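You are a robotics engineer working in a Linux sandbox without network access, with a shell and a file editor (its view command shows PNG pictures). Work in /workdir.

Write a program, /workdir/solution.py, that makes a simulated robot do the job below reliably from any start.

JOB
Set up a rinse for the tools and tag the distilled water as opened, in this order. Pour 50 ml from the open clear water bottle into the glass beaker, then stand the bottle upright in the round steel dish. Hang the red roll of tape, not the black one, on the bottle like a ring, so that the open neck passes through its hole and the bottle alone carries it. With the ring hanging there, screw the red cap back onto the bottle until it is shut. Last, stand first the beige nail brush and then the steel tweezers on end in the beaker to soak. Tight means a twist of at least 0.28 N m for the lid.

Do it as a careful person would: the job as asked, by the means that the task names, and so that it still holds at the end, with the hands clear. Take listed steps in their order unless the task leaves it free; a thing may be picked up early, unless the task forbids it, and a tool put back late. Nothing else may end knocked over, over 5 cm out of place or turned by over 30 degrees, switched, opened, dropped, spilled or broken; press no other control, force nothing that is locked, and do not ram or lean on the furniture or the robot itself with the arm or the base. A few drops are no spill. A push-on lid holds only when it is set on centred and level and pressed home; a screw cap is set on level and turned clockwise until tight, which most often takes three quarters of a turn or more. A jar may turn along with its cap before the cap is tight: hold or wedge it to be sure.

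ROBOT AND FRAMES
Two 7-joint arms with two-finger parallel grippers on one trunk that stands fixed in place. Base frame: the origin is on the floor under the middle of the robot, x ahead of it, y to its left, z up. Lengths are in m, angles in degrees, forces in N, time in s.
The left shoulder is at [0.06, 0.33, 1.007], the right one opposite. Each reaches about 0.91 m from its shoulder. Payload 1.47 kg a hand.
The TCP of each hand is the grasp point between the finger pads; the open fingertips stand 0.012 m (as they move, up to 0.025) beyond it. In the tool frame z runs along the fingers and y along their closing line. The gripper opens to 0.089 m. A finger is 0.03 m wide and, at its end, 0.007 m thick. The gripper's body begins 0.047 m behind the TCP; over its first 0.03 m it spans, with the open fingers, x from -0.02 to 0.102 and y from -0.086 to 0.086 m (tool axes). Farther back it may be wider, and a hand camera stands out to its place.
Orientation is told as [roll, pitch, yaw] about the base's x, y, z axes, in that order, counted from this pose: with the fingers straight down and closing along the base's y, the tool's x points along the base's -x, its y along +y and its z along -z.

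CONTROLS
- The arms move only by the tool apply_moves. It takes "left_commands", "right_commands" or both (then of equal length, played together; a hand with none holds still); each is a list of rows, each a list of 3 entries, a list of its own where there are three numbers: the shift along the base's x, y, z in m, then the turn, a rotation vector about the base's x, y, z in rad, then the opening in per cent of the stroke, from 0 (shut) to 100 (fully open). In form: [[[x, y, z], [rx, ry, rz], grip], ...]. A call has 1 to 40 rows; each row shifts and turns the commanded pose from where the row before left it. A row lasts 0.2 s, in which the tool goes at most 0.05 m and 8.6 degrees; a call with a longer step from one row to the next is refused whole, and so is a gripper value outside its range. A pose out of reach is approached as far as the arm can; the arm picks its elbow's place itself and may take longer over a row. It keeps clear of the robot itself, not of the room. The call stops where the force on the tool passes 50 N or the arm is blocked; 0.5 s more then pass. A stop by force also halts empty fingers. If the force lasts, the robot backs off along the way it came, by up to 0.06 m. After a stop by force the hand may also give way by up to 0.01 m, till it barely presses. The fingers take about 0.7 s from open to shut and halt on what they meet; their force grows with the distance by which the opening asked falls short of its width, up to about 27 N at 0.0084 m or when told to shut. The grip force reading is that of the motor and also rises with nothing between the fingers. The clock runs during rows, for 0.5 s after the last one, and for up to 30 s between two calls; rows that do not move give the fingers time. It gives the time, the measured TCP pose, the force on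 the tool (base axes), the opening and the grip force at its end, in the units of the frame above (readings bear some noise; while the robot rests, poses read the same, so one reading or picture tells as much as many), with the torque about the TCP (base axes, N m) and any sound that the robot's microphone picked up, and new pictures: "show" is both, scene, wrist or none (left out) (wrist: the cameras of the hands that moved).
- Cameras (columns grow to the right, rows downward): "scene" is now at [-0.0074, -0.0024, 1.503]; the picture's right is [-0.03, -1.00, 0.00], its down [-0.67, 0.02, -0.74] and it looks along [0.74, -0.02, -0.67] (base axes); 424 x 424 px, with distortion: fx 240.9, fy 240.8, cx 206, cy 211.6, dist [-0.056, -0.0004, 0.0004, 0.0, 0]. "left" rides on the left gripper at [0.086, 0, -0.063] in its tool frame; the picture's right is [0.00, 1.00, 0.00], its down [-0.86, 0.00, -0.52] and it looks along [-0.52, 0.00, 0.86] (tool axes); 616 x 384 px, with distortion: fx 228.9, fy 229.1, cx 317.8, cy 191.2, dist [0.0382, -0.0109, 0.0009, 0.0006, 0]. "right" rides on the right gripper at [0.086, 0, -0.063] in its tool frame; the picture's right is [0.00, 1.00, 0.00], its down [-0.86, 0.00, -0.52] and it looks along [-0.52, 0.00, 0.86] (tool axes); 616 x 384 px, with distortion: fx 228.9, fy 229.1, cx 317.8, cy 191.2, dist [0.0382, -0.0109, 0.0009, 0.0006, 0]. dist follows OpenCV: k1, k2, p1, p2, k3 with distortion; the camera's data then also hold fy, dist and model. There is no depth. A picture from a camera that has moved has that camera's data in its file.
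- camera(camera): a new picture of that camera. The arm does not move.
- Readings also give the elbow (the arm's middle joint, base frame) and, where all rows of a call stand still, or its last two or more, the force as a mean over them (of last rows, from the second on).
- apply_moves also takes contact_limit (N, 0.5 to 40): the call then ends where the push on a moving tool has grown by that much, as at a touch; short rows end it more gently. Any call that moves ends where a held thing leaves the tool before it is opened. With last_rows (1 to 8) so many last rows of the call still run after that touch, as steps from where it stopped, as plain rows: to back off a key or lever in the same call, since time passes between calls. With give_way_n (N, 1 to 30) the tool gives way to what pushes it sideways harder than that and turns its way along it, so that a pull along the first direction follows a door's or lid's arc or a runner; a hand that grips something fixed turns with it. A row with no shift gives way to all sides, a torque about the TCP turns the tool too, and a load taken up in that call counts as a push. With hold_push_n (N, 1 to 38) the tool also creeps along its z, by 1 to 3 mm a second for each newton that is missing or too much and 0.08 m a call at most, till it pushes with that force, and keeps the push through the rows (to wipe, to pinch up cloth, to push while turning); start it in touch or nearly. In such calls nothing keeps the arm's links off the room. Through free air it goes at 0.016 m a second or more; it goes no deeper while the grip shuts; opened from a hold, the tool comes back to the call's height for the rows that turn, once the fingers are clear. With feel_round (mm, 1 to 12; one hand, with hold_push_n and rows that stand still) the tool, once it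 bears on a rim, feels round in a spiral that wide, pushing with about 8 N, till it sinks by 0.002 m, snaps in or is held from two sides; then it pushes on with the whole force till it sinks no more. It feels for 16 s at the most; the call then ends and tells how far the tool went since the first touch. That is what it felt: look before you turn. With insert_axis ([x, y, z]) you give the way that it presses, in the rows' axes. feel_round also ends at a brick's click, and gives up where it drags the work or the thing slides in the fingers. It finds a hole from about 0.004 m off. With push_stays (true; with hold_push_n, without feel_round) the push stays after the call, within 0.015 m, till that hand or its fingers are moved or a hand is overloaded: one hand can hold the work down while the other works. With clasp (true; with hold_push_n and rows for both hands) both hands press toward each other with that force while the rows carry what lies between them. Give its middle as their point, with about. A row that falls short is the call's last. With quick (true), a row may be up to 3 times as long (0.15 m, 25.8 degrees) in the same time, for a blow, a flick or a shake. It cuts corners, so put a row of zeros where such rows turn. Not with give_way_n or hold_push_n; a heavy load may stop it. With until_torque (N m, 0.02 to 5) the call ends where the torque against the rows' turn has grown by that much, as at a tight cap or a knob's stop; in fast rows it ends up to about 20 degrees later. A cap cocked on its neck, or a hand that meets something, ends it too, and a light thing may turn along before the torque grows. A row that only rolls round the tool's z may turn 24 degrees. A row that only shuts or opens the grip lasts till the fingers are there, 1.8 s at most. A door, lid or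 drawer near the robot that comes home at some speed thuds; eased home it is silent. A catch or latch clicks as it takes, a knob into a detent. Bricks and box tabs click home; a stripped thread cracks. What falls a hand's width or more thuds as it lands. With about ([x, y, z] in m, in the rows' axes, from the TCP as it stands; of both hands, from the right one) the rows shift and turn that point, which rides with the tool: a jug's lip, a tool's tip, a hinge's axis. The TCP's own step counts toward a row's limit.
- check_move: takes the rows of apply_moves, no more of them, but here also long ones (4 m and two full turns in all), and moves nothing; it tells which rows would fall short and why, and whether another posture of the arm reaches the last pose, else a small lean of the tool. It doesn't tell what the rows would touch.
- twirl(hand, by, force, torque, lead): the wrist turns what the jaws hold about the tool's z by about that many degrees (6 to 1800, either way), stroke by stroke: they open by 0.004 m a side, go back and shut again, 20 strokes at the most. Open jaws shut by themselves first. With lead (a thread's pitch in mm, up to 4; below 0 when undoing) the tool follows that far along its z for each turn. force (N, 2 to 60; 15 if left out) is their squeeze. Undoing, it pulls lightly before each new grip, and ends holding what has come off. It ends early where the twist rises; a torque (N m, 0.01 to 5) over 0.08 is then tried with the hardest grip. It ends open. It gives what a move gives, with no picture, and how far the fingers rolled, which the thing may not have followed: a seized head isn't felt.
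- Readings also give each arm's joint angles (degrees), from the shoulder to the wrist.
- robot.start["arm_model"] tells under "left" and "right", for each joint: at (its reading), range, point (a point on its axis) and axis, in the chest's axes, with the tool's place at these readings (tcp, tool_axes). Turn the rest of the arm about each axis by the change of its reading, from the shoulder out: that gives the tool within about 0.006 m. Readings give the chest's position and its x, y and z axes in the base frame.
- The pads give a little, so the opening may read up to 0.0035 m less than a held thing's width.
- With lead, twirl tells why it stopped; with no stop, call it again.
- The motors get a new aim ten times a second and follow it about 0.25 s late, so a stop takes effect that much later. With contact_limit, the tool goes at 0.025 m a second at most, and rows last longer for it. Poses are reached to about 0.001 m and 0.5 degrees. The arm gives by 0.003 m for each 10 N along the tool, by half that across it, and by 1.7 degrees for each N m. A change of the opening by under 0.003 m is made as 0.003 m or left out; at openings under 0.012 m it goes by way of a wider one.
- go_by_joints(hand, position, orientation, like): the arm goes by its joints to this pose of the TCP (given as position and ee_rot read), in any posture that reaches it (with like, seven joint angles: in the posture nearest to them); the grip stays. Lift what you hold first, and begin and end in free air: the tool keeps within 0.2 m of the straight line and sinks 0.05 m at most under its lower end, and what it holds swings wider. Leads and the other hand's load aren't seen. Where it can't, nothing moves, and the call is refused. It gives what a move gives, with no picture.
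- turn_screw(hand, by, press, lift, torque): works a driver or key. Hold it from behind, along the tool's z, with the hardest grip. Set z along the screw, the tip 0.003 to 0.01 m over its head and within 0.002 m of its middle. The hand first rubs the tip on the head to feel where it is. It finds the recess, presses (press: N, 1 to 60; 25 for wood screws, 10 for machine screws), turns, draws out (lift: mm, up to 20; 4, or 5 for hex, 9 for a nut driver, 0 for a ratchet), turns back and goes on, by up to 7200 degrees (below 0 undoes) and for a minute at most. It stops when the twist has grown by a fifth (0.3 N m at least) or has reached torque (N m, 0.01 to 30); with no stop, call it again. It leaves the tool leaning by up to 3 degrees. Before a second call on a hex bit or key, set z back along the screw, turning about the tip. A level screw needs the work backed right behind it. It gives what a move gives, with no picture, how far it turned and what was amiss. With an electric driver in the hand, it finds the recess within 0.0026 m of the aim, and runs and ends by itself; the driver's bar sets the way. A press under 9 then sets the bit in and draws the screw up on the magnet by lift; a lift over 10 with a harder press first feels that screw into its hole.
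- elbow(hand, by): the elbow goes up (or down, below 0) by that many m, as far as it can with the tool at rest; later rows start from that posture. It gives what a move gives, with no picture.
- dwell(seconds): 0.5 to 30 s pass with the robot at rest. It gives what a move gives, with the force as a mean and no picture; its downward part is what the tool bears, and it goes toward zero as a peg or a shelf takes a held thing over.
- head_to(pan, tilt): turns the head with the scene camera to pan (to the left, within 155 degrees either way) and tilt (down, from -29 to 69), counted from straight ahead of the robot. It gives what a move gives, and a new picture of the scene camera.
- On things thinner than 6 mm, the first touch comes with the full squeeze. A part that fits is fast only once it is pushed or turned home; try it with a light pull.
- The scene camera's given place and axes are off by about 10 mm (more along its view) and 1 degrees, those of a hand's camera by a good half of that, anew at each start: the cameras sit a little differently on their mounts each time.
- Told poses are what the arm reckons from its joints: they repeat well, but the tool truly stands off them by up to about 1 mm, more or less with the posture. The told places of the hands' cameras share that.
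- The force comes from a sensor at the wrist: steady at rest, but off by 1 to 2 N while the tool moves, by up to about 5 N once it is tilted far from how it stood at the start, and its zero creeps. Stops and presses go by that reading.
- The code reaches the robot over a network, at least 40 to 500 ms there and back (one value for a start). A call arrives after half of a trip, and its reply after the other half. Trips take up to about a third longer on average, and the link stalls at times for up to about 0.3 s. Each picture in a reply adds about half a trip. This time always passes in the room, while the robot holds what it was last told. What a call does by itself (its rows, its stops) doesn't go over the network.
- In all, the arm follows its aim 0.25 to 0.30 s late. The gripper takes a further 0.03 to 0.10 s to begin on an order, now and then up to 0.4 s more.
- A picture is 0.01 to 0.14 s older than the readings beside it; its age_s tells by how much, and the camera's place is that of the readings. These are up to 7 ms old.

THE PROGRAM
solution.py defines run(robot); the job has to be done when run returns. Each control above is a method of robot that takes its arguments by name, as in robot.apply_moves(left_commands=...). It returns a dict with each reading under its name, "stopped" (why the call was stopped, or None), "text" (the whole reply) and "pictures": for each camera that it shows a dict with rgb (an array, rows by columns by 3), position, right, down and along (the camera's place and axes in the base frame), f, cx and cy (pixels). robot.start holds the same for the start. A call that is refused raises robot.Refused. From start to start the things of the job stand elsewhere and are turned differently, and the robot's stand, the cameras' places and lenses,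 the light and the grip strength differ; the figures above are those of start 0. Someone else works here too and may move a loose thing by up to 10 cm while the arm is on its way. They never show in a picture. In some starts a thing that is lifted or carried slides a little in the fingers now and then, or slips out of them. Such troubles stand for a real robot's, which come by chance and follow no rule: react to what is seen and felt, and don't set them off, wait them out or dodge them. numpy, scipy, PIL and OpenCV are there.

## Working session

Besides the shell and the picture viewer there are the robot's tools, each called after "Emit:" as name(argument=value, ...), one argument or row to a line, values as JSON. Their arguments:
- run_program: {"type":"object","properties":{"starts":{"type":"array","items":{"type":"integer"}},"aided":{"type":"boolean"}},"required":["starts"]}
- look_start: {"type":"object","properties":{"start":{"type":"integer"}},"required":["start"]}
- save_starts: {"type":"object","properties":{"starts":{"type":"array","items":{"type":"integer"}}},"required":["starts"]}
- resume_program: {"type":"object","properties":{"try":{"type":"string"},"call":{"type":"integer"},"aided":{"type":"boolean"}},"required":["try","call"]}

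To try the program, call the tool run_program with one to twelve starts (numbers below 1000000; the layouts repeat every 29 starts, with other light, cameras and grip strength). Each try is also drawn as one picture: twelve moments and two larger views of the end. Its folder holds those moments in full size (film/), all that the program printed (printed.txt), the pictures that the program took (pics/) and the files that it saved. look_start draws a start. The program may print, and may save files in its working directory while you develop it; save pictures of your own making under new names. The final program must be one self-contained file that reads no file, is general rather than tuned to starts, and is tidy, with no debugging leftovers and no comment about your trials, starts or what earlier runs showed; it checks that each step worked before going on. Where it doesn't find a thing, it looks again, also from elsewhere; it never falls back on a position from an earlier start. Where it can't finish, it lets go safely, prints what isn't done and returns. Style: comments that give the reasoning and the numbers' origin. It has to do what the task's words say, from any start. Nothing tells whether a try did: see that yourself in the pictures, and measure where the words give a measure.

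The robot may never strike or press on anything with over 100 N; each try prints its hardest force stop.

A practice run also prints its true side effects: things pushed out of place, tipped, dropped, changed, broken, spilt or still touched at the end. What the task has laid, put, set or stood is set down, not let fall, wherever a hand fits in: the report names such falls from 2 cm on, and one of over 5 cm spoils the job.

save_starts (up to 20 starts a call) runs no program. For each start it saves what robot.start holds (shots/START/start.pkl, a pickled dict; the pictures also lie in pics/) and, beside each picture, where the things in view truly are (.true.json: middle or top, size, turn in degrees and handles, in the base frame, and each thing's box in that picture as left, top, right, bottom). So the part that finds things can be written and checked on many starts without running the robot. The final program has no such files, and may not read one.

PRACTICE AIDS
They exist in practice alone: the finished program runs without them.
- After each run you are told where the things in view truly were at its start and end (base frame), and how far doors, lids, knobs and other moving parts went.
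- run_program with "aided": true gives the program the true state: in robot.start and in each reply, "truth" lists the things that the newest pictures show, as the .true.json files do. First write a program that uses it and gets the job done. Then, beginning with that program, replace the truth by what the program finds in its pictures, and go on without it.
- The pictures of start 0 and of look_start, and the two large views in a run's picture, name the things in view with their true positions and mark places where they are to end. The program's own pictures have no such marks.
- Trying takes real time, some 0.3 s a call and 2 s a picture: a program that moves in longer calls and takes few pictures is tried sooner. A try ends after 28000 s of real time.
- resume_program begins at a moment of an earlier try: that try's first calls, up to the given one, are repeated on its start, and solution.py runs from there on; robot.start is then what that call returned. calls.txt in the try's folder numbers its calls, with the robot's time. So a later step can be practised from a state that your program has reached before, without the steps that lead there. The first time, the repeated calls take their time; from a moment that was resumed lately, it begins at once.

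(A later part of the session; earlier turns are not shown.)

```bash
cd /workdir; ls runs | tail -14; grep -E '~~|>>>|let_run|STOP' runs/029_start325/log.txt | cut -c1-200 | head -150
```

```text
028_start321
028_start322
029_start260
029_start323
029_start324
029_start325
029_start326
029_start327
029_start328
029_start329
029_start330
029_start331
029_start332
029_start333
   ~~ gauge None
   ~~ weighed 0.0: 0.0 -> 0.0
39 67.9 persist/pour/fill/let_run/let_run/move r (639.9,-146.2,885.2) x^91.8 w69.2 F[-2.0,0.6,-3.2] q[26,32,-26,127,135,83,-62]
40 70.0 persist/pour/fill/let_run/let_run/move r (639.2,-145.6,880.6) x^88.7 w69.2 F[-1.8,0.1,-3.7] q[27,33,-26,127,136,84,-66]
   ~~ run 0.0 + 2.5 -> 2.5 onset 91.63 err None
   ~~ gauge None
   ~~ weighed 2.3: 1.2 -> 1.2
51 86.5 persist/pour/fill/let_run/let_run/move r (639.8,-146.2,885.4) x^92.0 w69.2 F[-1.4,0.4,-3.9] q[26,32,-25,127,135,83,-62]
52 89.2 persist/pour/fill/let_run/let_run/move r (640.0,-145.1,880.4) x^88.7 w69.2 F[-1.7,0.1,-3.6] q[28,33,-27,127,136,84,-65]
   ~~ run 1.2 + 2.5 -> 3.7 onset 91.80 err None
   ~~ gauge None
   ~~ weighed 4.5: 1.7 -> 1.9
63 106.1 persist/pour/fill/let_run/let_run/move r (641.2,-146.2,885.6) x^92.2 w69.2 F[-1.7,0.7,-3.8] q[27,32,-26,127,135,83,-62]
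64 108.6 persist/pour/fill/let_run/let_run/move r (639.7,-144.9,879.8) x^89.0 w69.2 F[-1.4,0.7,-3.6] q[27,33,-26,127,136,84,-65]
   ~~ run 1.9 + 2.5 -> 4.4 onset 91.95 err None
   ~~ gauge None
   ~~ weighed 3.3: 2.2 -> 2.0
75 125.0 persist/pour/fill/let_run/let_run/move r (639.7,-146.4,885.9) x^92.7 w69.2 F[-1.4,0.2,-3.0] q[27,32,-26,128,136,83,-61]
76 126.2 persist/pour/fill/let_run/let_run/move r (640.0,-145.6,880.2) x^88.5 w69.2 F[-1.5,0.3,-3.3] q[27,33,-27,127,136,84,-66]
   ~~ run 2.0 + 2.5 -> 4.9 onset 92.13 err None
   ~~ gauge None
   ~~ weighed 1.6: 3.1 -> 2.5
87 143.0 persist/pour/fill/let_run/let_run/move r (639.6,-145.5,885.9) x^92.9 w69.2 F[-1.8,0.3,-3.8] q[26,32,-26,127,135,83,-61]
88 144.2 persist/pour/fill/let_run/let_run/move r (639.8,-145.8,880.9) x^88.7 w69.2 F[-1.4,0.2,-3.2] q[28,33,-27,127,136,84,-65]
   ~~ run 2.5 + 2.5 -> 5.2 onset 92.36 err None
   ~~ gauge None
   ~~ weighed 6.3: 3.2 -> 3.7
99 160.6 persist/pour/fill/let_run/let_run/move r (640.6,-146.1,886.7) x^92.9 w69.2 F[-1.3,0.6,-3.2] q[26,32,-26,127,135,83,-61]
100 162.4 persist/pour/fill/let_run/let_run/move r (640.1,-145.7,880.5) x^88.6 w69.2 F[-1.6,0.1,-3.4] q[27,33,-26,127,136,84,-66]
   ~~ run 3.7 + 2.5 -> 6.1 onset 92.50 err None
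   ~~ gauge None
   ~~ weighed 5.5: 3.4 -> 3.5
111 178.9 persist/pour/fill/let_run/let_run/move r (640.0,-146.6,886.7) x^93.0 w69.2 F[-1.0,0.5,-3.7] q[27,32,-26,127,135,82,-61]
112 181.6 persist/pour/fill/let_run/let_run/move r (639.3,-146.1,880.5) x^88.6 w69.2 F[-1.3,0.4,-3.1] q[27,33,-26,127,136,84,-66]
   ~~ run 3.5 + 2.5 -> 6.0 onset 92.70 err None
   ~~ gauge None
   ~~ weighed 11.3: 3.1 -> 5.9
123 198.1 persist/pour/fill/let_run/let_run/move r (639.7,-146.4,886.3) x^93.5 w69.2 F[-1.8,0.2,-3.7] q[27,32,-26,128,136,83,-61]
124 199.4 persist/pour/fill/let_run/let_run/move r (640.2,-145.8,881.0) x^88.2 w69.2 F[-1.5,0.1,-3.5] q[28,33,-27,127,136,84,-66]
   ~~ run 5.9 + 2.5 -> 9.6 onset 92.70 err None
   ~~ gauge None
   ~~ weighed 15.2: 6.7 -> 11.8
135 215.9 persist/pour/fill/let_run/let_run/move r (640.4,-146.7,888.7) x^94.7 w69.2 F[-1.4,0.3,-3.5] q[28,32,-27,128,135,83,-59]
136 221.1 persist/pour/fill/let_run/let_run/move r (639.6,-146.3,880.7) x^88.5 w69.2 F[-1.4,0.4,-2.8] q[28,33,-27,127,136,84,-66]
   ~~ run 11.8 + 30.6 -> 42.4 onset 92.57 err None
   ~~ gauge 33.9
   ~~ weighed 40.9: 36.0 -> 36.0
147 237.8 persist/pour/fill/let_run/let_run/move r (640.5,-146.1,890.1) x^94.5 w69.2 F[-1.6,0.1,-3.3] q[26,31,-26,128,135,82,-60]
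148 246.1 persist/pour/fill/let_run/let_run/move r (639.8,-145.7,879.7) x^88.6 w69.2 F[-1.9,0.2,-3.7] q[28,34,-28,127,136,84,-65]
   ~~ run 36.0 + 11.2 -> 46.7 onset 92.71 err -2.109328863941208
   ~~ gauge 38.1
   ~~ weighed 39.2: 40.2 -> 40.2
159 262.9 persist/pour/fill/let_run/let_run/move r (641.2,-147.2,889.6) x^95.1 w67.2 F[-1.6,-0.1,-3.5] q[27,32,-26,127,135,83,-59]
160 265.9 persist/pour/fill/let_run/let_run/move r (639.6,-144.9,881.1) x^88.7 w67.2 F[-1.1,0.0,-3.1] q[27,33,-27,127,136,84,-66]
   ~~ run 40.2 + 7.8 -> 48.3 onset 92.94 err -2.109328863941208
   ~~ gauge 41.1
   ~~ weighed 49.5: 43.2 -> 43.2
171 282.7 persist/pour/fill/let_run/let_run/move r (641.3,-147.3,890.9) x^95.0 w67.2 F[-1.6,0.3,-3.2] q[27,31,-27,127,135,82,-58]
172 286.9 persist/pour/fill/let_run/let_run/move r (639.6,-145.9,880.0) x^88.7 w66.8 F[-1.1,0.5,-3.0] q[27,33,-27,127,136,84,-65]
   ~~ run 43.2 + 5.5 -> 48.7 onset 92.96 err -2.109328863941208
   ~~ gauge 39.5
   ~~ weighed 46.4: 41.6 -> 41.6
183 303.7 persist/pour/fill/let_run/let_run/move r (642.0,-147.5,891.0) x^95.0 w66.8 F[-1.4,0.2,-3.3] q[27,32,-27,127,135,82,-58]
184 312.3 persist/pour/fill/let_run/let_run/move r (642.0,-147.5,890.7) x^95.0 w66.8 F[-1.2,0.1,-3.4] q[27,32,-27,127,135,82,-58]
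185 314.6 persist/pour/fill/let_run/let_run/move r (639.7,-145.2,880.5) x^89.0 w66.8 F[-1.6,0.3,-3.3] q[28,33,-27,127,136,84,-65]
   ~~ run 41.6 + 6.7 -> 46.0 onset 93.26 err -2.109328863941208
   ~~ gauge 37.8
   ~~ weighed 49.4: 40.0 -> 40.0
196 331.8 persist/pour/fill/let_run/let_run/move r (641.3,-147.4,891.6) x^95.5 w65.7 F[-1.9,-0.1,-3.7] q[27,31,-27,127,135,83,-58]
197 336.5 persist/pour/fill/let_run/let_run/move r (639.9,-145.7,879.4) x^88.9 w65.7 F[-1.4,0.1,-2.9] q[28,33,-27,127,136,84,-65]
   ~~ run 40.0 + 8.0 -> 48.8 onset 93.49 err -2.109328863941208
   ~~ gauge 38.0
   ~~ weighed 41.7: 40.1 -> 40.1
208 353.2 persist/pour/fill/let_run/let_run/move r (641.7,-147.2,891.0) x^95.9 w65.7 F[-1.3,-0.3,-3.5] q[27,32,-27,127,135,83,-58]
209 356.9 persist/pour/fill/let_run/let_run/move r (639.9,-146.1,881.4) x^88.5 w65.7 F[-1.4,0.0,-3.1] q[28,33,-27,127,136,84,-66]
   ~~ run 40.1 + 7.9 -> 49.2 onset 93.75 err -2.109328863941208
>>> pour 50 ml into the beaker: no more water comes out of the bottle
   ~~ gauge 42.6
   ~~ weighed 46.9: 46.9 -> 46.9
229 388.0 persist/pour/fill/let_run/let_run/move r (644.5,-146.6,891.7) x^96.0 w64.0 F[-1.5,0.0,-3.1] q[27,32,-27,127,135,83,-57]
230 389.8 persist/pour/fill/let_run/let_run/move r (643.5,-144.6,881.8) x^89.7 w64.0 F[-2.0,0.0,-2.8] q[28,34,-27,126,136,84,-64]
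   ~~ run 46.9 + 2.5 -> 49.7 onset 93.90 err -4.2984406041195555
   ~~ gauge 41.8
   ~~ weighed 56.4: 46.1 -> 46.1
241 406.4 persist/pour/fill/let_run/let_run/move r (645.8,-146.6,892.7) x^96.2 w62.9 F[-1.9,0.1,-2.9] q[27,32,-27,126,135,83,-57]
242 408.9 persist/pour/fill/let_run/let_run/move r (642.5,-144.9,880.2) x^90.0 w63.1 F[-1.4,-0.1,-3.4] q[28,34,-27,127,136,84,-64]
   ~~ run 46.1 + 3.2 -> 49.6 onset 94.16 err -4.2984406041195555
>>> pour 50 ml into the beaker: the bottle slipped out of the fingers
>>> pour 50 ml into the beaker: found no bottle anywhere
>>> pour 50 ml into the beaker: found no bottle anywhere
>>> pour 50 ml into the beaker: found no bottle anywhere
>>> pour 50 ml into the beaker: found no bottle anywhere
>>> pour 50 ml into the beaker: lost sight of the bottle
>>> not done: pour 50 ml into the beaker; stand the bottle in the dish; hang the red tape on the bottle; screw the cap on; stand the nail brush in the beaker; stand the tweezers in the beaker
```

```bash
cd /workdir; cat src/f_job.py
```

```text
# ------------------------------------------------------------------------------------- pouring

AMOUNT = 50.0                # ml
ENOUGH = AMOUNT - 2          # as the shortest run lets out about 4 ml
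ML = 0.00981                 # what a millilitre of water weighs
EMPTY_BOTTLE = 0.5           # N; with it, the model below has 2.25 N begin to run at 92 degrees
RISE = 0.000298              # of the water for each ml: the beaker's 25 ml marks are 7.45 mm apart
FIRST_SEEN = 3.0             # ml; a thinner film shows only as a few glints
WATER = replace(BEAKER, outlines=[Outline(circle(0.0327, 0, 60), 'redness', -0.008)])


def first_drop(weight):
    """The tilt at which a bottle of this weight begins to run: where its water reaches the lip."""
    heights, step = np.linspace(0.003, BOTTLE_H, 120, retstep=True)
    radii = np.interp(heights, [SHOULDER_H, NECK_H], [BOTTLE_R - 0.001, MOUTH_R - 0.003])
    tilts = np.arange(110, 30, -0.5)
    level = radii[-1] - (BOTTLE_H - heights) / np.tan(np.radians(tilts))[:, None]
    level = np.clip(level / radii, -1, 1)
    kept = (radii ** 2 * (np.arccos(level) - level * np.sqrt(1 - level ** 2))).sum(1) * step * 1e6
    return np.interp((weight - EMPTY_BOTTLE) / ML, kept, tilts)


def gauge(view, beaker):
    """The ml in the beaker, read from the height of the water's greenish surface; or None.

    The error in the beaker's place shifts all readings from one viewpoint alike, by some 3 ml.
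    The surface has a redness 0.03 to 0.04 below that of its surroundings, the dry floor 0.018 at most.
    """
    facing = pose(beaker[:3, 3], turn(UP, bearing(beaker[:3, 3] - view.camera[:3, 3])))
    surface, support = max((fit(WATER, [view], shifted(facing, height * UP), np.array([0, 0.004, 0.01, 0, 0, 0]))
                            for height in (0.006, 0.013, 0.02)), key=lambda fitted: fitted[1])
    inside, outside = (np.median(sample(view.redness, view.project(apply(surface, circle(radius)))))
                       for radius in (0.026, 0.042))
    if support < 0.65 or outside - inside < 0.023:
        return None
    return (surface[2, 3] - beaker[2, 3] - BEAKER_FLOOR) / RISE


def likelihood(error, spread):
    """Near to a normal density, but with tails that a stray reading cannot empty."""
    return (1 + (error / spread) ** 2 / 6) ** -3.5


class Stream:
    """How much has run out: many guesses at how the bottle runs, weighed against what is measured.

    As gauged on this bottle, each degree beyond the first drop lets out 30 ml in the end, and
    what is still to come falls off with a time constant of 5.6 s.
    """
    PER_DEGREE, FADE = 30, 5.6

    def __init__(self, onset):
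        self.chance = np.random.default_rng(0)
        off, (a, b) = self.chance.uniform(-3, 3, 40000), self.chance.normal(size=(2, 40000))
        self.onset, self.weights = onset + off, likelihood(off, 0.35)
        self.per_degree, self.fade = self.PER_DEGREE * np.exp(0.1 * a), self.FADE * np.exp(0.15 * b)
        self.out = np.zeros(len(off))
        self.gauge_error = None  # of the readings from the present viewpoint

    def mean(self, values):
        return np.average(values, weights=self.weights)

    @property
    def amount(self):
        return self.mean(self.out)

    def to_come(self, tilt):
        return np.maximum(self.per_degree * (tilt - self.onset) - self.out, 0)

    def tilt_for(self, more):
        """The tilt that would let out so much more in the end."""
        return self.mean(self.onset + (self.out + more) / self.per_degree)

    def seconds_for(self, more, tilt):
        return -self.FADE * np.log(1 - more / max(self.mean(self.to_come(tilt)), 1.2 * more))

    def ran(self, tilt, seconds):
        self.out += self.to_come(tilt) * (1 - np.exp(-seconds / self.fade))
        self.onset += self.chance.normal(0, 0.07, len(self.onset))       # the bottle shifts in the pads

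    def weighed(self, loss):
        self.weights *= likelihood(loss - self.out, 5)

    def gauged(self, reading):
        """The first reading comes soon after the last dry one, which brackets the gauge's error."""
        too_little = 1 - ramp(self.out, FIRST_SEEN - 2, FIRST_SEEN + 2)
        if reading is None:
            self.weights *= too_little + 0.2                             # or the picture was poor
            return
        if self.gauge_error is None:
            self.weights *= (1.01 - too_little) * likelihood(reading - self.out, 3.5)
            self.gauge_error = np.clip(reading - self.amount, -10, 10)
        else:
            self.weights *= likelihood(reading - self.gauge_error - self.out, 1.5)
        self.out[:] = reading - self.gauge_error


# ------------------------------------------------------------------------------------- the job

HOLD_H = 0.11                    # where the bottle is held for its cap, clear of the other hand
RING_H = 0.202                   # the tape's underside, once it rests on the bottle's shoulder
CAP_SET_H = 0.227                # the cap's rim, once it is set on the thread


class Job(Cell):
    """The steps. Each can be begun again after a Trouble, and then does what is still missing."""

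    def __init__(self, robot):
        super().__init__(robot)
        self.stream = None       # what is known of the water that has run out
        self.tare = 0.0          # what the right hand weighs when it is empty
        self.brush = None        # how it stands, in the beaker's axes
        self.gap = None          # from the beaker's axis to the room beside the brush

    def dish_poses(self, azimuth):
        """With the bottle over the dish, where its foot clears the beaker too, and down in it."""
        hand, dish = self.right, self.where(DISH)
        down = pose(dish[:3, 3] + DISH_FLOOR * UP, hand.upright(2, azimuth))
        return hand.carrying(at_height(down, BENCH + BEAKER_H + 0.02)), hand.carrying(down)

    def within_reach(self, dish):
        """The nearest place in which the right hand can stand the bottle and the left one cap it.

        The distances from the shoulders are 2.5 cm less than the arms' models allow for that.
        """
        for hand, reach in ((self.right, 0.875), (self.left, 0.62)):
            out = (dish[:3, 3] - hand.arm.points[0]) * [1, 1, 0]
            dish = shifted(dish, -unit(out) * max(np.linalg.norm(out) - reach, 0))
        return dish

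    def draw_dish_near(self):
        """If the dish is out of reach, the left hand hooks its shut fingers in and draws it back."""
        hand, dish = self.left, self.where(DISH)
        pull = difference(dish, self.within_reach(dish))[0]
        if np.linalg.norm(pull) < 0.018:
            return
        with suppress(NoWay):
            self.park(self.right)
        options = []
        for yaw, pitch in product(range(0, 360, 30), (0, 20, -20)):
            tips = pose(dish[:3, 3] + (DISH_FLOOR + 0.012) * UP, from_angles([0, pitch, yaw]))
            tool = shifted(backed(tips, tip_reach(0)), 0.025 * unit(pull))
            end = shifted(tool, pull + 0.027 * unit(pull))       # they meet the wall 0.052 from its middle
            options.append(Option([Leg(backed(tool, 0.09), 0)] + [
                Leg(p, 0, near=(DISH,)) for p in (tool, end, shifted(end, 0.08 * UP - 0.02 * unit(pull)))],
                abs(pitch) / 50))
        over, down, end, out = (leg.tool for leg in self.go(hand, options, 'to the dish').legs)
        self.confirm(DISH, hand.look())
        hand.way_out = [over]
        if hand.touch(down, step=0.005) > 0.004:
            raise Trouble('the fingers met something on their way into the dish')
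        hand.way_out = [out]
        hand.move(end, step=0.008)
        self.places[DISH] = shifted(dish, pull)

    def take_bottle(self):
        hand = self.right
        if hand.holds is BOTTLE:
            return
        bottle, dish = self.where(BOTTLE), self.within_reach(self.where(DISH))

        def then(tool):
            # The posture cannot be changed later, so it has to allow the pour and the dish too.
            lifted = shifted(tool, 0.13 * UP)
            over = pose([*dish[:2, 3], lifted[2, 3]],
                        axes_from(heading(bearing(dish[:3, 3] - hand.arm.points[0]) + 5), UP))
            return [Leg(p, 0.07, near=(BOTTLE,))
                    for p in (lifted, lifted @ pose(axes=turn(UP, 105)), lifted, over)]

        self.reach_for(hand, BOTTLE, side_grasps(GRASP_H, bearing(bottle[:3, 3] - hand.arm.points[0])),
                       then)
        self.tare = hand.weight()
        self.lift(hand, BOTTLE)

    def spout(self, azimuth, tilt, back=0.0):
        """The tool's pose that holds the bottle at this tilt, with its lip over the beaker.

        The heights keep the bottle's side 2 cm from the rim. Drawn back, the hand is higher than the
        beaker; the camera sees all of the rim from 8 cm back, and the water too from 16 cm.
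        """
        hand, along, right = self.right, heading(azimuth), heading(azimuth - 90)
        roll = turn(along, tilt)
        height = np.interp(tilt, [0, 45, 70, 80, 90], [0.27, 0.19, 0.06, 0.035, 0.022])
        lip = self.where(BEAKER)[:3, 3] + (BEAKER_H + height) * UP - 0.005 * right
        if back:
            lip += 0.03 * right - back * along + np.interp(tilt, [45, 70], [0, 0.065]) * UP
        return hand.carrying(pose(lip - roll @ (BOTTLE_H * UP + MOUTH_R * right),
                                  roll @ hand.upright(2, azimuth)))

    def pour(self):
        hand = self.right
        self.take_bottle()
        onset = first_drop(hand.weight() - self.tare)
        self.stream = self.stream or Stream(onset)
        self.where(BEAKER)
        self.park(self.left)
        rest = onset - 3 - 0.15 * abs(onset - 92)       # the model is surest near 92 degrees
        steep = min(70, rest - 10)

        def lead_in(azimuth):
            return [self.spout(azimuth, tilt, 0.08) for tilt in (0, steep * 0.65, steep)]

        options = [Option([hand.leg(tool) for tool in lead_in(azimuth) + [self.spout(azimuth, steep, 0.16)]]
                          + [hand.leg(self.spout(azimuth, tilt), (BEAKER,)) for tilt in (steep, onset + 6)],
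                          abs(azimuth - 15) / 100, azimuth) for azimuth in range(-30, 81, 10)]
        azimuth = self.go(hand, options, 'to the beaker').note
        hand.way_out = lead_in(azimuth)[::-1]
        hand.move(*lead_in(azimuth)[1:], step=0.03, degrees=6)
        self.confirm(BEAKER, hand.look(), trust=0.4)
        self.fill(azimuth, (steep, (steep + rest) / 2, rest))
        print(f'poured {self.stream.amount:.0f} ml')
        hand.back_out()

    def fill(self, azimuth, tilts):
        """Let out a little at a time, and draw back in between to see how high the water stands."""
        hand, stream, way_out = self.right, self.stream, self.right.way_out
        beaker, viewpoint = self.places[BEAKER], self.spout(azimuth, tilts[0], 0.16)
        stream.gauge_error, full = None, None
        for _ in range(15):
            hand.move(viewpoint, step=0.025)
            hand.way_out = way_out
            view = hand.look()
            self.glance(view)
            stream.gauged(gauge(view, beaker))
            if stream.amount > ENOUGH:
                return
            hand.way_out = [self.spout(azimuth, tilts[0])] + way_out
            hand.move(*(self.spout(azimuth, tilt) for tilt in tilts), step=0.02, degrees=3)
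            weight = hand.weight()
            full = full or weight + stream.amount * ML
            stream.weighed((full - weight) / ML)
            self.confirm(BEAKER, hand.look(), trust=0)
            hand.move(self.spout(azimuth, tilts[-1]))
            # Sips until the water shows; then four fifths of what is missing, as a run may give more.
            unseen = stream.gauge_error is None and stream.amount < 10
            if stream.amount < ENOUGH:
                self.let_run(azimuth, tilts[-1], 2.5 if unseen else 0.8 * (AMOUNT - stream.amount))
            hand.move(*(self.spout(azimuth, tilt) for tilt in tilts[-2::-1]), step=0.02, degrees=4)
        raise Trouble('no more water comes out of the bottle')

    def let_run(self, azimuth, rest, more):
        """Tilt as if for 8 ml more than is wanted, and back to `rest` in time.

        The wrist misses a tilt by up to 0.3 degrees, so the time follows from the tilt as it reads.
        Going back at once leaves the water 1.3 s, and each row that stands still 0.2 s more.
        """
        hand, stream = self.right, self.stream
        hand.move(self.spout(azimuth, stream.tilt_for(more + 8)), degrees=3)
        tilt, began = lean(hand.thing), self.readings['t']
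        still = max(round((stream.seconds_for(more, tilt) - 1.3) / 0.2), 0)
        hand.move(*[hand.tool] * still, self.spout(azimuth, rest), degrees=3)
        stream.ran(tilt, self.readings['t'] - began)

    def stand_bottle(self):
        if BOTTLE not in self.delivered:
            self.set_in_dish()

        def seen(view):
            views = [self.clear_view(v) for v in (view, self.left.look())]
            place = track(BOTTLE, views, self.places[BOTTLE])
            if place is not None:
                self.places[BOTTLE] = place
            return place is not None

        self.verify(BOTTLE, self.right, shifted(self.where(BOTTLE), SHOULDER_H * UP), seen,
                    'the bottle is not standing in the dish')
        if apart(self.places[BOTTLE], self.places[DISH]) > DISH_FLOOR_R - BOTTLE_R:
            self.delivered.discard(BOTTLE)
            raise Trouble('the bottle is not standing on the flat of the dish')

    def set_in_dish(self):
        """The bottle hides the dish from its own hand, so the other hand's camera guides it."""
        hand = self.right
        self.take_bottle()
        self.draw_dish_near()
        self.park(self.left)
        options = [Option([hand.leg(over), hand.leg(down, (DISH,)),
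                           Leg(backed(down, 0.13), STROKE, near=(DISH,))], abs(azimuth - 42) / 100, azimuth)
                   for azimuth in range(0, 91, 10) for over, down in [self.dish_poses(azimuth)]]
        azimuth = self.go(hand, options, 'to the dish').note
        self.confirm(DISH, self.watch(self.left, self.places[DISH][:3, 3] + DISH_H * UP))
        hand.look()
        over, down = self.dish_poses(azimuth)
        hand.way_out = [over]
        hand.move(shifted(down, (DISH_H - DISH_FLOOR + 0.012) * UP), step=0.025)
        self.confirm(DISH, self.left.look())
        hand.look()
        short = hand.touch(shifted(self.dish_poses(azimuth)[1], -0.012 * UP), step=0.004)
        if not 0.002 < short < 0.022:
            raise Trouble('the bottle did not meet the floor of the dish')
        self.places[BOTTLE] = pose([*hand.thing[:2, 3], BENCH + DISH_FLOOR])
        self.deliver(hand, STROKE, backed(hand.tool, 0.13))

    def deliver(self, hand, opening, *way_out):
        self.delivered.add(hand.holds)
        hand.way_out = list(way_out)
        hand.release(opening)
        hand.back_out()

    def on_neck(self, azimuth, height, back=0.0):
        """The left tool's pose with its load on the bottle's axis; `back` is away from the camera."""
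        hand, bottle = self.left, self.places[BOTTLE]
        return hand.carrying(pose(bottle[:3, 3] + height * UP - back * heading(azimuth),
                                  hand.upright(0, azimuth)))

    def bring_to_neck(self, lowest, roll=0):
        """Bring the left hand's load over the neck, with the camera looking straight down on it."""
        hand, options = self.left, []
        for azimuth in range(0, 360, 15):
            over = self.on_neck(azimuth, BOTTLE_H + 0.025)
            legs = [hand.leg(self.on_neck(azimuth, BOTTLE_H + 0.04, 0.05))]
            legs += [hand.leg(over @ pose(axes=turn(UP, a)), (BOTTLE,)) for a in (-roll, roll, 0)]
            options.append(Option(legs + [hand.leg(self.on_neck(azimuth, lowest), (BOTTLE,))], 0, azimuth))
        return self.go(hand, options, 'to the neck').note

    def lower_on_neck(self, azimuth, seat):
        """Lower the load over the neck until it rests. Returns how far above its seat that is."""
        hand = self.left
        hand.move(self.on_neck(azimuth, BOTTLE_H + 0.009), step=0.02)
        hand.way_out = [shifted(hand.tool, 0.03 * UP)]
        hand.look()
        hand.move(self.on_neck(azimuth, BOTTLE_H + 0.004))
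        return hand.touch(self.on_neck(azimuth, seat - 0.008)) - 0.008

    def hang_tape(self):
        hand = self.left
        if TAPE not in self.delivered:
            self.where(BOTTLE)
            self.set_upright(hand, TAPE)
            self.take(hand, TAPE, top_grasps(TAPE, 0.005))
            azimuth = self.bring_to_neck(RING_H)
            self.confirm(BOTTLE, hand.look())
            if abs(self.lower_on_neck(azimuth, RING_H)) > 0.007:
                raise Trouble('the tape did not come down on the shoulder of the bottle')
            self.deliver(hand, STROKE, self.on_neck(azimuth, BOTTLE_H + 0.025),
                         self.on_neck(azimuth, BOTTLE_H + 0.04, 0.05))
        self.verify(TAPE, hand, shifted(self.places[BOTTLE], RING_H * UP), self.see_ring,
                    'the tape is not hanging on the bottle')

    def see_ring(self, view):
        """Whether the tape hangs on the bottle. It centres itself, so it marks the neck too."""
        before = self.places[BOTTLE]
        ring = track(TAPE, [self.clear_view(view)], shifted(before, RING_H * UP))
        if ring is not None:
            self.places[BOTTLE] = shifted(ring, -RING_H * UP)
            if apart(ring, before) > MOVED:
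                raise Trouble('the bottle had been moved')
        return ring is not None

    def screw_cap(self):
        hand, helper = self.left, self.right
        if CAP in self.delivered:
            return
        self.set_upright(hand, CAP)
        self.take(hand, CAP, top_grasps(CAP, 0.009))
        azimuth = self.bring_to_neck(CAP_SET_H, roll=60)
        if not self.see_ring(hand.look()):
            raise Trouble('the ring is no longer to be seen on the bottle')
        self.hold_bottle()
        self.see_ring(hand.look())                # the fingers draw the bottle to their middle
        if self.lower_on_neck(azimuth, CAP_SET_H) > 0.008:
            hand.play(rows_through([hand.tool] * 3, 0), hold_push_n=5, feel_round=4)
        if abs(hand.thing[2, 3] - self.places[BOTTLE][2, 3] - CAP_SET_H) > 0.007:
            raise Trouble('the cap did not come down on the thread')
        self.tighten()
        self.deliver(hand, GRIPS[CAP].opening, *hand.way_out)
        helper.release(STROKE)
        helper.back_out()

    def tighten(self):
        """Turn the cap until it resists with 0.4 N m, safely above the 0.28 that count as tight.

        That takes about three quarters of a turn. A cap that is cocked on its thread resists much
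        sooner, and is taken off again.
        """
        hand, turned = self.left, dict(hand='left', force=25)
        reply = hand.command('twirl', by=900, torque=0.4, lead=3, **turned)
        if 'torque' not in (reply['stopped'] or '') or abs(reply['fingers rolled']) < 180:
            hand.command('twirl', by=-540, torque=0.6, lead=-3, **turned)
            raise Trouble('the cap did not screw down tight')

    def hold_bottle(self):
        hand = self.right
        options = [Option([Leg(backed(tool, 0.13, 0.03), STROKE),
                           Leg(tool, STROKE, near=(BOTTLE,))], cost, grasp)
                   for cost, grasp in side_grasps(HOLD_H, 42) for tool in [self.places[BOTTLE] @ grasp]]
        grasp = self.go(hand, options, 'to the bottle').note
        hand.way_out = [backed(self.places[BOTTLE] @ grasp, 0.11), hand.tool]
        self.see_ring(self.left.look())
        hand.move(backed(self.places[BOTTLE] @ grasp, 0.07), step=0.03)
        if hand.touch(self.places[BOTTLE] @ grasp, force=3, step=0.005) > 0.004:
            raise Trouble('the fingers met something on their way to the bottle')
        hand.seize(BOTTLE)

    def on_end(self, size, azimuth, offset, height):
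        """The right tool's pose with its load upended, the free end this far over the beaker's floor."""
        hand = self.right
        free = -np.sign(inverse(hand.grasp)[0, 3])
        axes = axes_from(heading(azimuth), -free * UP)
        end = self.places[BEAKER][:3, 3] + offset + (BEAKER_FLOOR + height) * UP
        return hand.carrying(pose(end - axes @ [free * size[0] / 2, 0, size[2] / 2], axes))

    def soak(self, kind, size, grasps, offset, play):
        """Stand a tool in the beaker, `offset(azimuth)` from its axis. Returns the tool's pose."""
        hand, over = self.right, BEAKER_H + 0.015
        self.take(hand, kind, grasps)
        self.where(BEAKER)
        self.park(self.left)
        options = []
        for azimuth in range(0, 360, 20):
            above, inside = (self.on_end(size, azimuth, offset(azimuth), h) for h in (over, 0.01))
            # A camera below the fingers sees all of the rim from a little way back and up; one
            # above them has to look past them.
            shifts = ([0.06 * heading(azimuth) + 0.05 * UP] if above[2, 0] < 0 else
                      [0.09 * heading(azimuth) + side * 0.12 * above[:3, 1] for side in (1, -1)])
            options += [Option([hand.leg(shifted(above, shift)), hand.leg(above), hand.leg(inside, (BEAKER,)),
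                                Leg(backed(inside, 0.06, 0.06), hand.width + play, near=(BEAKER,))], 0, azimuth)
                        for shift in shifts]
        azimuth = self.go(hand, options, 'to the beaker').note
        self.confirm(BEAKER, hand.look(), trust=0.5)
        hand.move(self.on_end(size, azimuth, offset(azimuth), over), step=0.025)
        hand.way_out = [hand.tool]
        hand.look()
        # The brush is hardly longer than the beaker is deep, so a finger meets the rim while its
        # end is still 1 to 2 cm over the floor. The tweezers reach the floor.
        height = hand.touch(self.on_end(size, azimuth, offset(azimuth), -0.008), step=0.004) - 0.008
        if not -0.007 < height < 0.024:
            raise Trouble(f'the {kind.name} did not come down to the floor of the beaker')
        standing = shifted(hand.thing, -height * UP)
        self.let_go_in_beaker(play)
        return standing

    def let_go_in_beaker(self, play):
        """Open the fingers by `play`. Where they reach into the beaker, they first rise for room."""
        hand, opening = self.right, self.right.width + play
        fingers = placed(hand.tool, finger_spheres(hand.width))
        inside = BENCH + BEAKER_H - (fingers[:, 2] - fingers[:, 3]).min()
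        for rise in (0.001 + 0.3 * max(inside, 0), 0.008, 0.008):
            hand.move(shifted(hand.tool, rise * UP))
            hand.move(opening=opening)
            if hand.width > opening - 0.0015:
                break
            hand.move(opening=0)                  # wedged in the rim, they would lift the beaker
        self.deliver(hand, opening, backed(hand.tool, 0.04, 0.01), backed(hand.tool, 0.06, 0.06))

    def soak_brush(self):
        if NAIL_BRUSH not in self.delivered:
            if not self.right.holds:
                self.where(NAIL_BRUSH)
            ways = [(0.7, 72, -1, 0.024), (0.9, 82, -1, 0.022), (1.1, 92, -1, 0.021)]
            if self.guise(NAIL_BRUSH) is not BRUSH_ON_BACK:    # there, only steep fingers reach its wood
                ways += [(0, 50, 1, 0.027), (0.2, 42, 1, 0.027), (0.2, 60, 1, 0.026)]
            grasps = [(cost, end_grasp(NAIL_BRUSH, BRUSH[0], end, tilt, camera, depth, 0.003))
                      for end in (1, -1) for cost, tilt, camera, depth in ways]
            # Its bristles go near the wall, which leaves room behind its flat back.
            standing = self.soak(NAIL_BRUSH, BRUSH, grasps, lambda azimuth: -0.004 * heading(azimuth), 0.0055)
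            self.brush = inverse(self.places[BEAKER]) @ standing
        self.verify(NAIL_BRUSH, self.right, shifted(self.where(BEAKER), BEAKER_H * UP), self.see_brush,
                    'the nail brush is not standing in the beaker', from_here=False)

    def see_brush(self, view):
        """Whether the brush stands in the beaker. Also finds the widest room beside it."""
        beaker = self.confirm(BEAKER, view)
        place, support = fit(self.guise(NAIL_BRUSH), [view], beaker @ self.brush,
                             np.array([0.001, 0.006, 0.006, 0.2, 0.08, 0.08]), slack=0.012)
        if support > 0.4:
            spots = circle(0.022)
            lines = apply(inverse(place) @ beaker, spots[:, None] + np.outer([0.005, BEAKER_H], UP))
            outside = np.maximum(abs(lines - BRUSH[2] / 2 * UP) - BRUSH / 2, 0)
            self.gap = spots[np.argmax(np.linalg.norm(outside, axis=2).min(1))]
        return support > 0.4

    def soak_tweezers(self):
        if STEEL_TWEEZERS not in self.delivered:
            # They lie only 9 mm high, so the fingertips go right down to the bench.
            grasps = [(cost, end_grasp(STEEL_TWEEZERS, TWEEZERS[0], -1, tilt, camera, 0.021, 0.0005))
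                      for cost, tilt, camera in ((0, 90, -1), (0.4, 80, -1), (0.6, 100, -1), (1, 70, -1),
                                                 (1.5, 60, 1))]
            self.soak(STEEL_TWEEZERS, TWEEZERS, grasps, lambda azimuth: self.gap, 0.018)
        # They were felt on the beaker's floor, but hardly show there; on the bench they would.
        view = self.watch(self.right, self.where(BEAKER)[:3, 3] + BEAKER_H * UP, (0.2, 0.26), 10)
        beaker = self.confirm(BEAKER, view)
        for guise in GUISES[STEEL_TWEEZERS]:
            fallen = find(guise, [view], beaker[:2, 3] + [[-0.16], [0.16]])
            if fallen is not None and apart(fallen, beaker) > 0.06:
                self.delivered.discard(STEEL_TWEEZERS)
                self.lose(STEEL_TWEEZERS, fallen)
                raise Trouble('the tweezers have fallen beside the beaker')

    def clear_hands(self):
        for hand in self.hands:
            self.park(hand)

    def recover(self, regrasp):
        """Bring both hands back into free air. The left goes first, as it works above the right."""
        for hand in self.hands:
            if not hand.holds and hand.opening == 0:
                hand.release(min(hand.width + 0.02, STROKE))
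            hand.back_out()
        for hand in self.hands:
            if hand.holds and regrasp:
                self.put_down(hand)


def persist(job, name, step):
    """Try a step up to seven times. After every third failure, what is held is taken anew."""
    for failures in range(7):
        try:
            if failures:
                job.recover(regrasp=failures % 3 == 0)
            step()
            return True
        except Trouble as trouble:
            print(f'{name}: {trouble}')
    return False


def run(robot):
    job = Job(robot)
    steps = [('look the bench over', job.survey),
             ('pour 50 ml into the beaker', job.pour),
             ('stand the bottle in the dish', job.stand_bottle),
             ('hang the red tape on the bottle', job.hang_tape),
             ('screw the cap on', job.screw_cap),
             ('stand the nail brush in the beaker', job.soak_brush),
             ('stand the tweezers in the beaker', job.soak_tweezers)]
    while steps and persist(job, *steps[0]):
        steps.pop(0)
    persist(job, 'let go', lambda: job.recover(regrasp=True))
    persist(job, 'take the hands away', job.clear_hands)
    print('not done: ' + '; '.join(name for name, _ in steps) if steps else 'done')
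```

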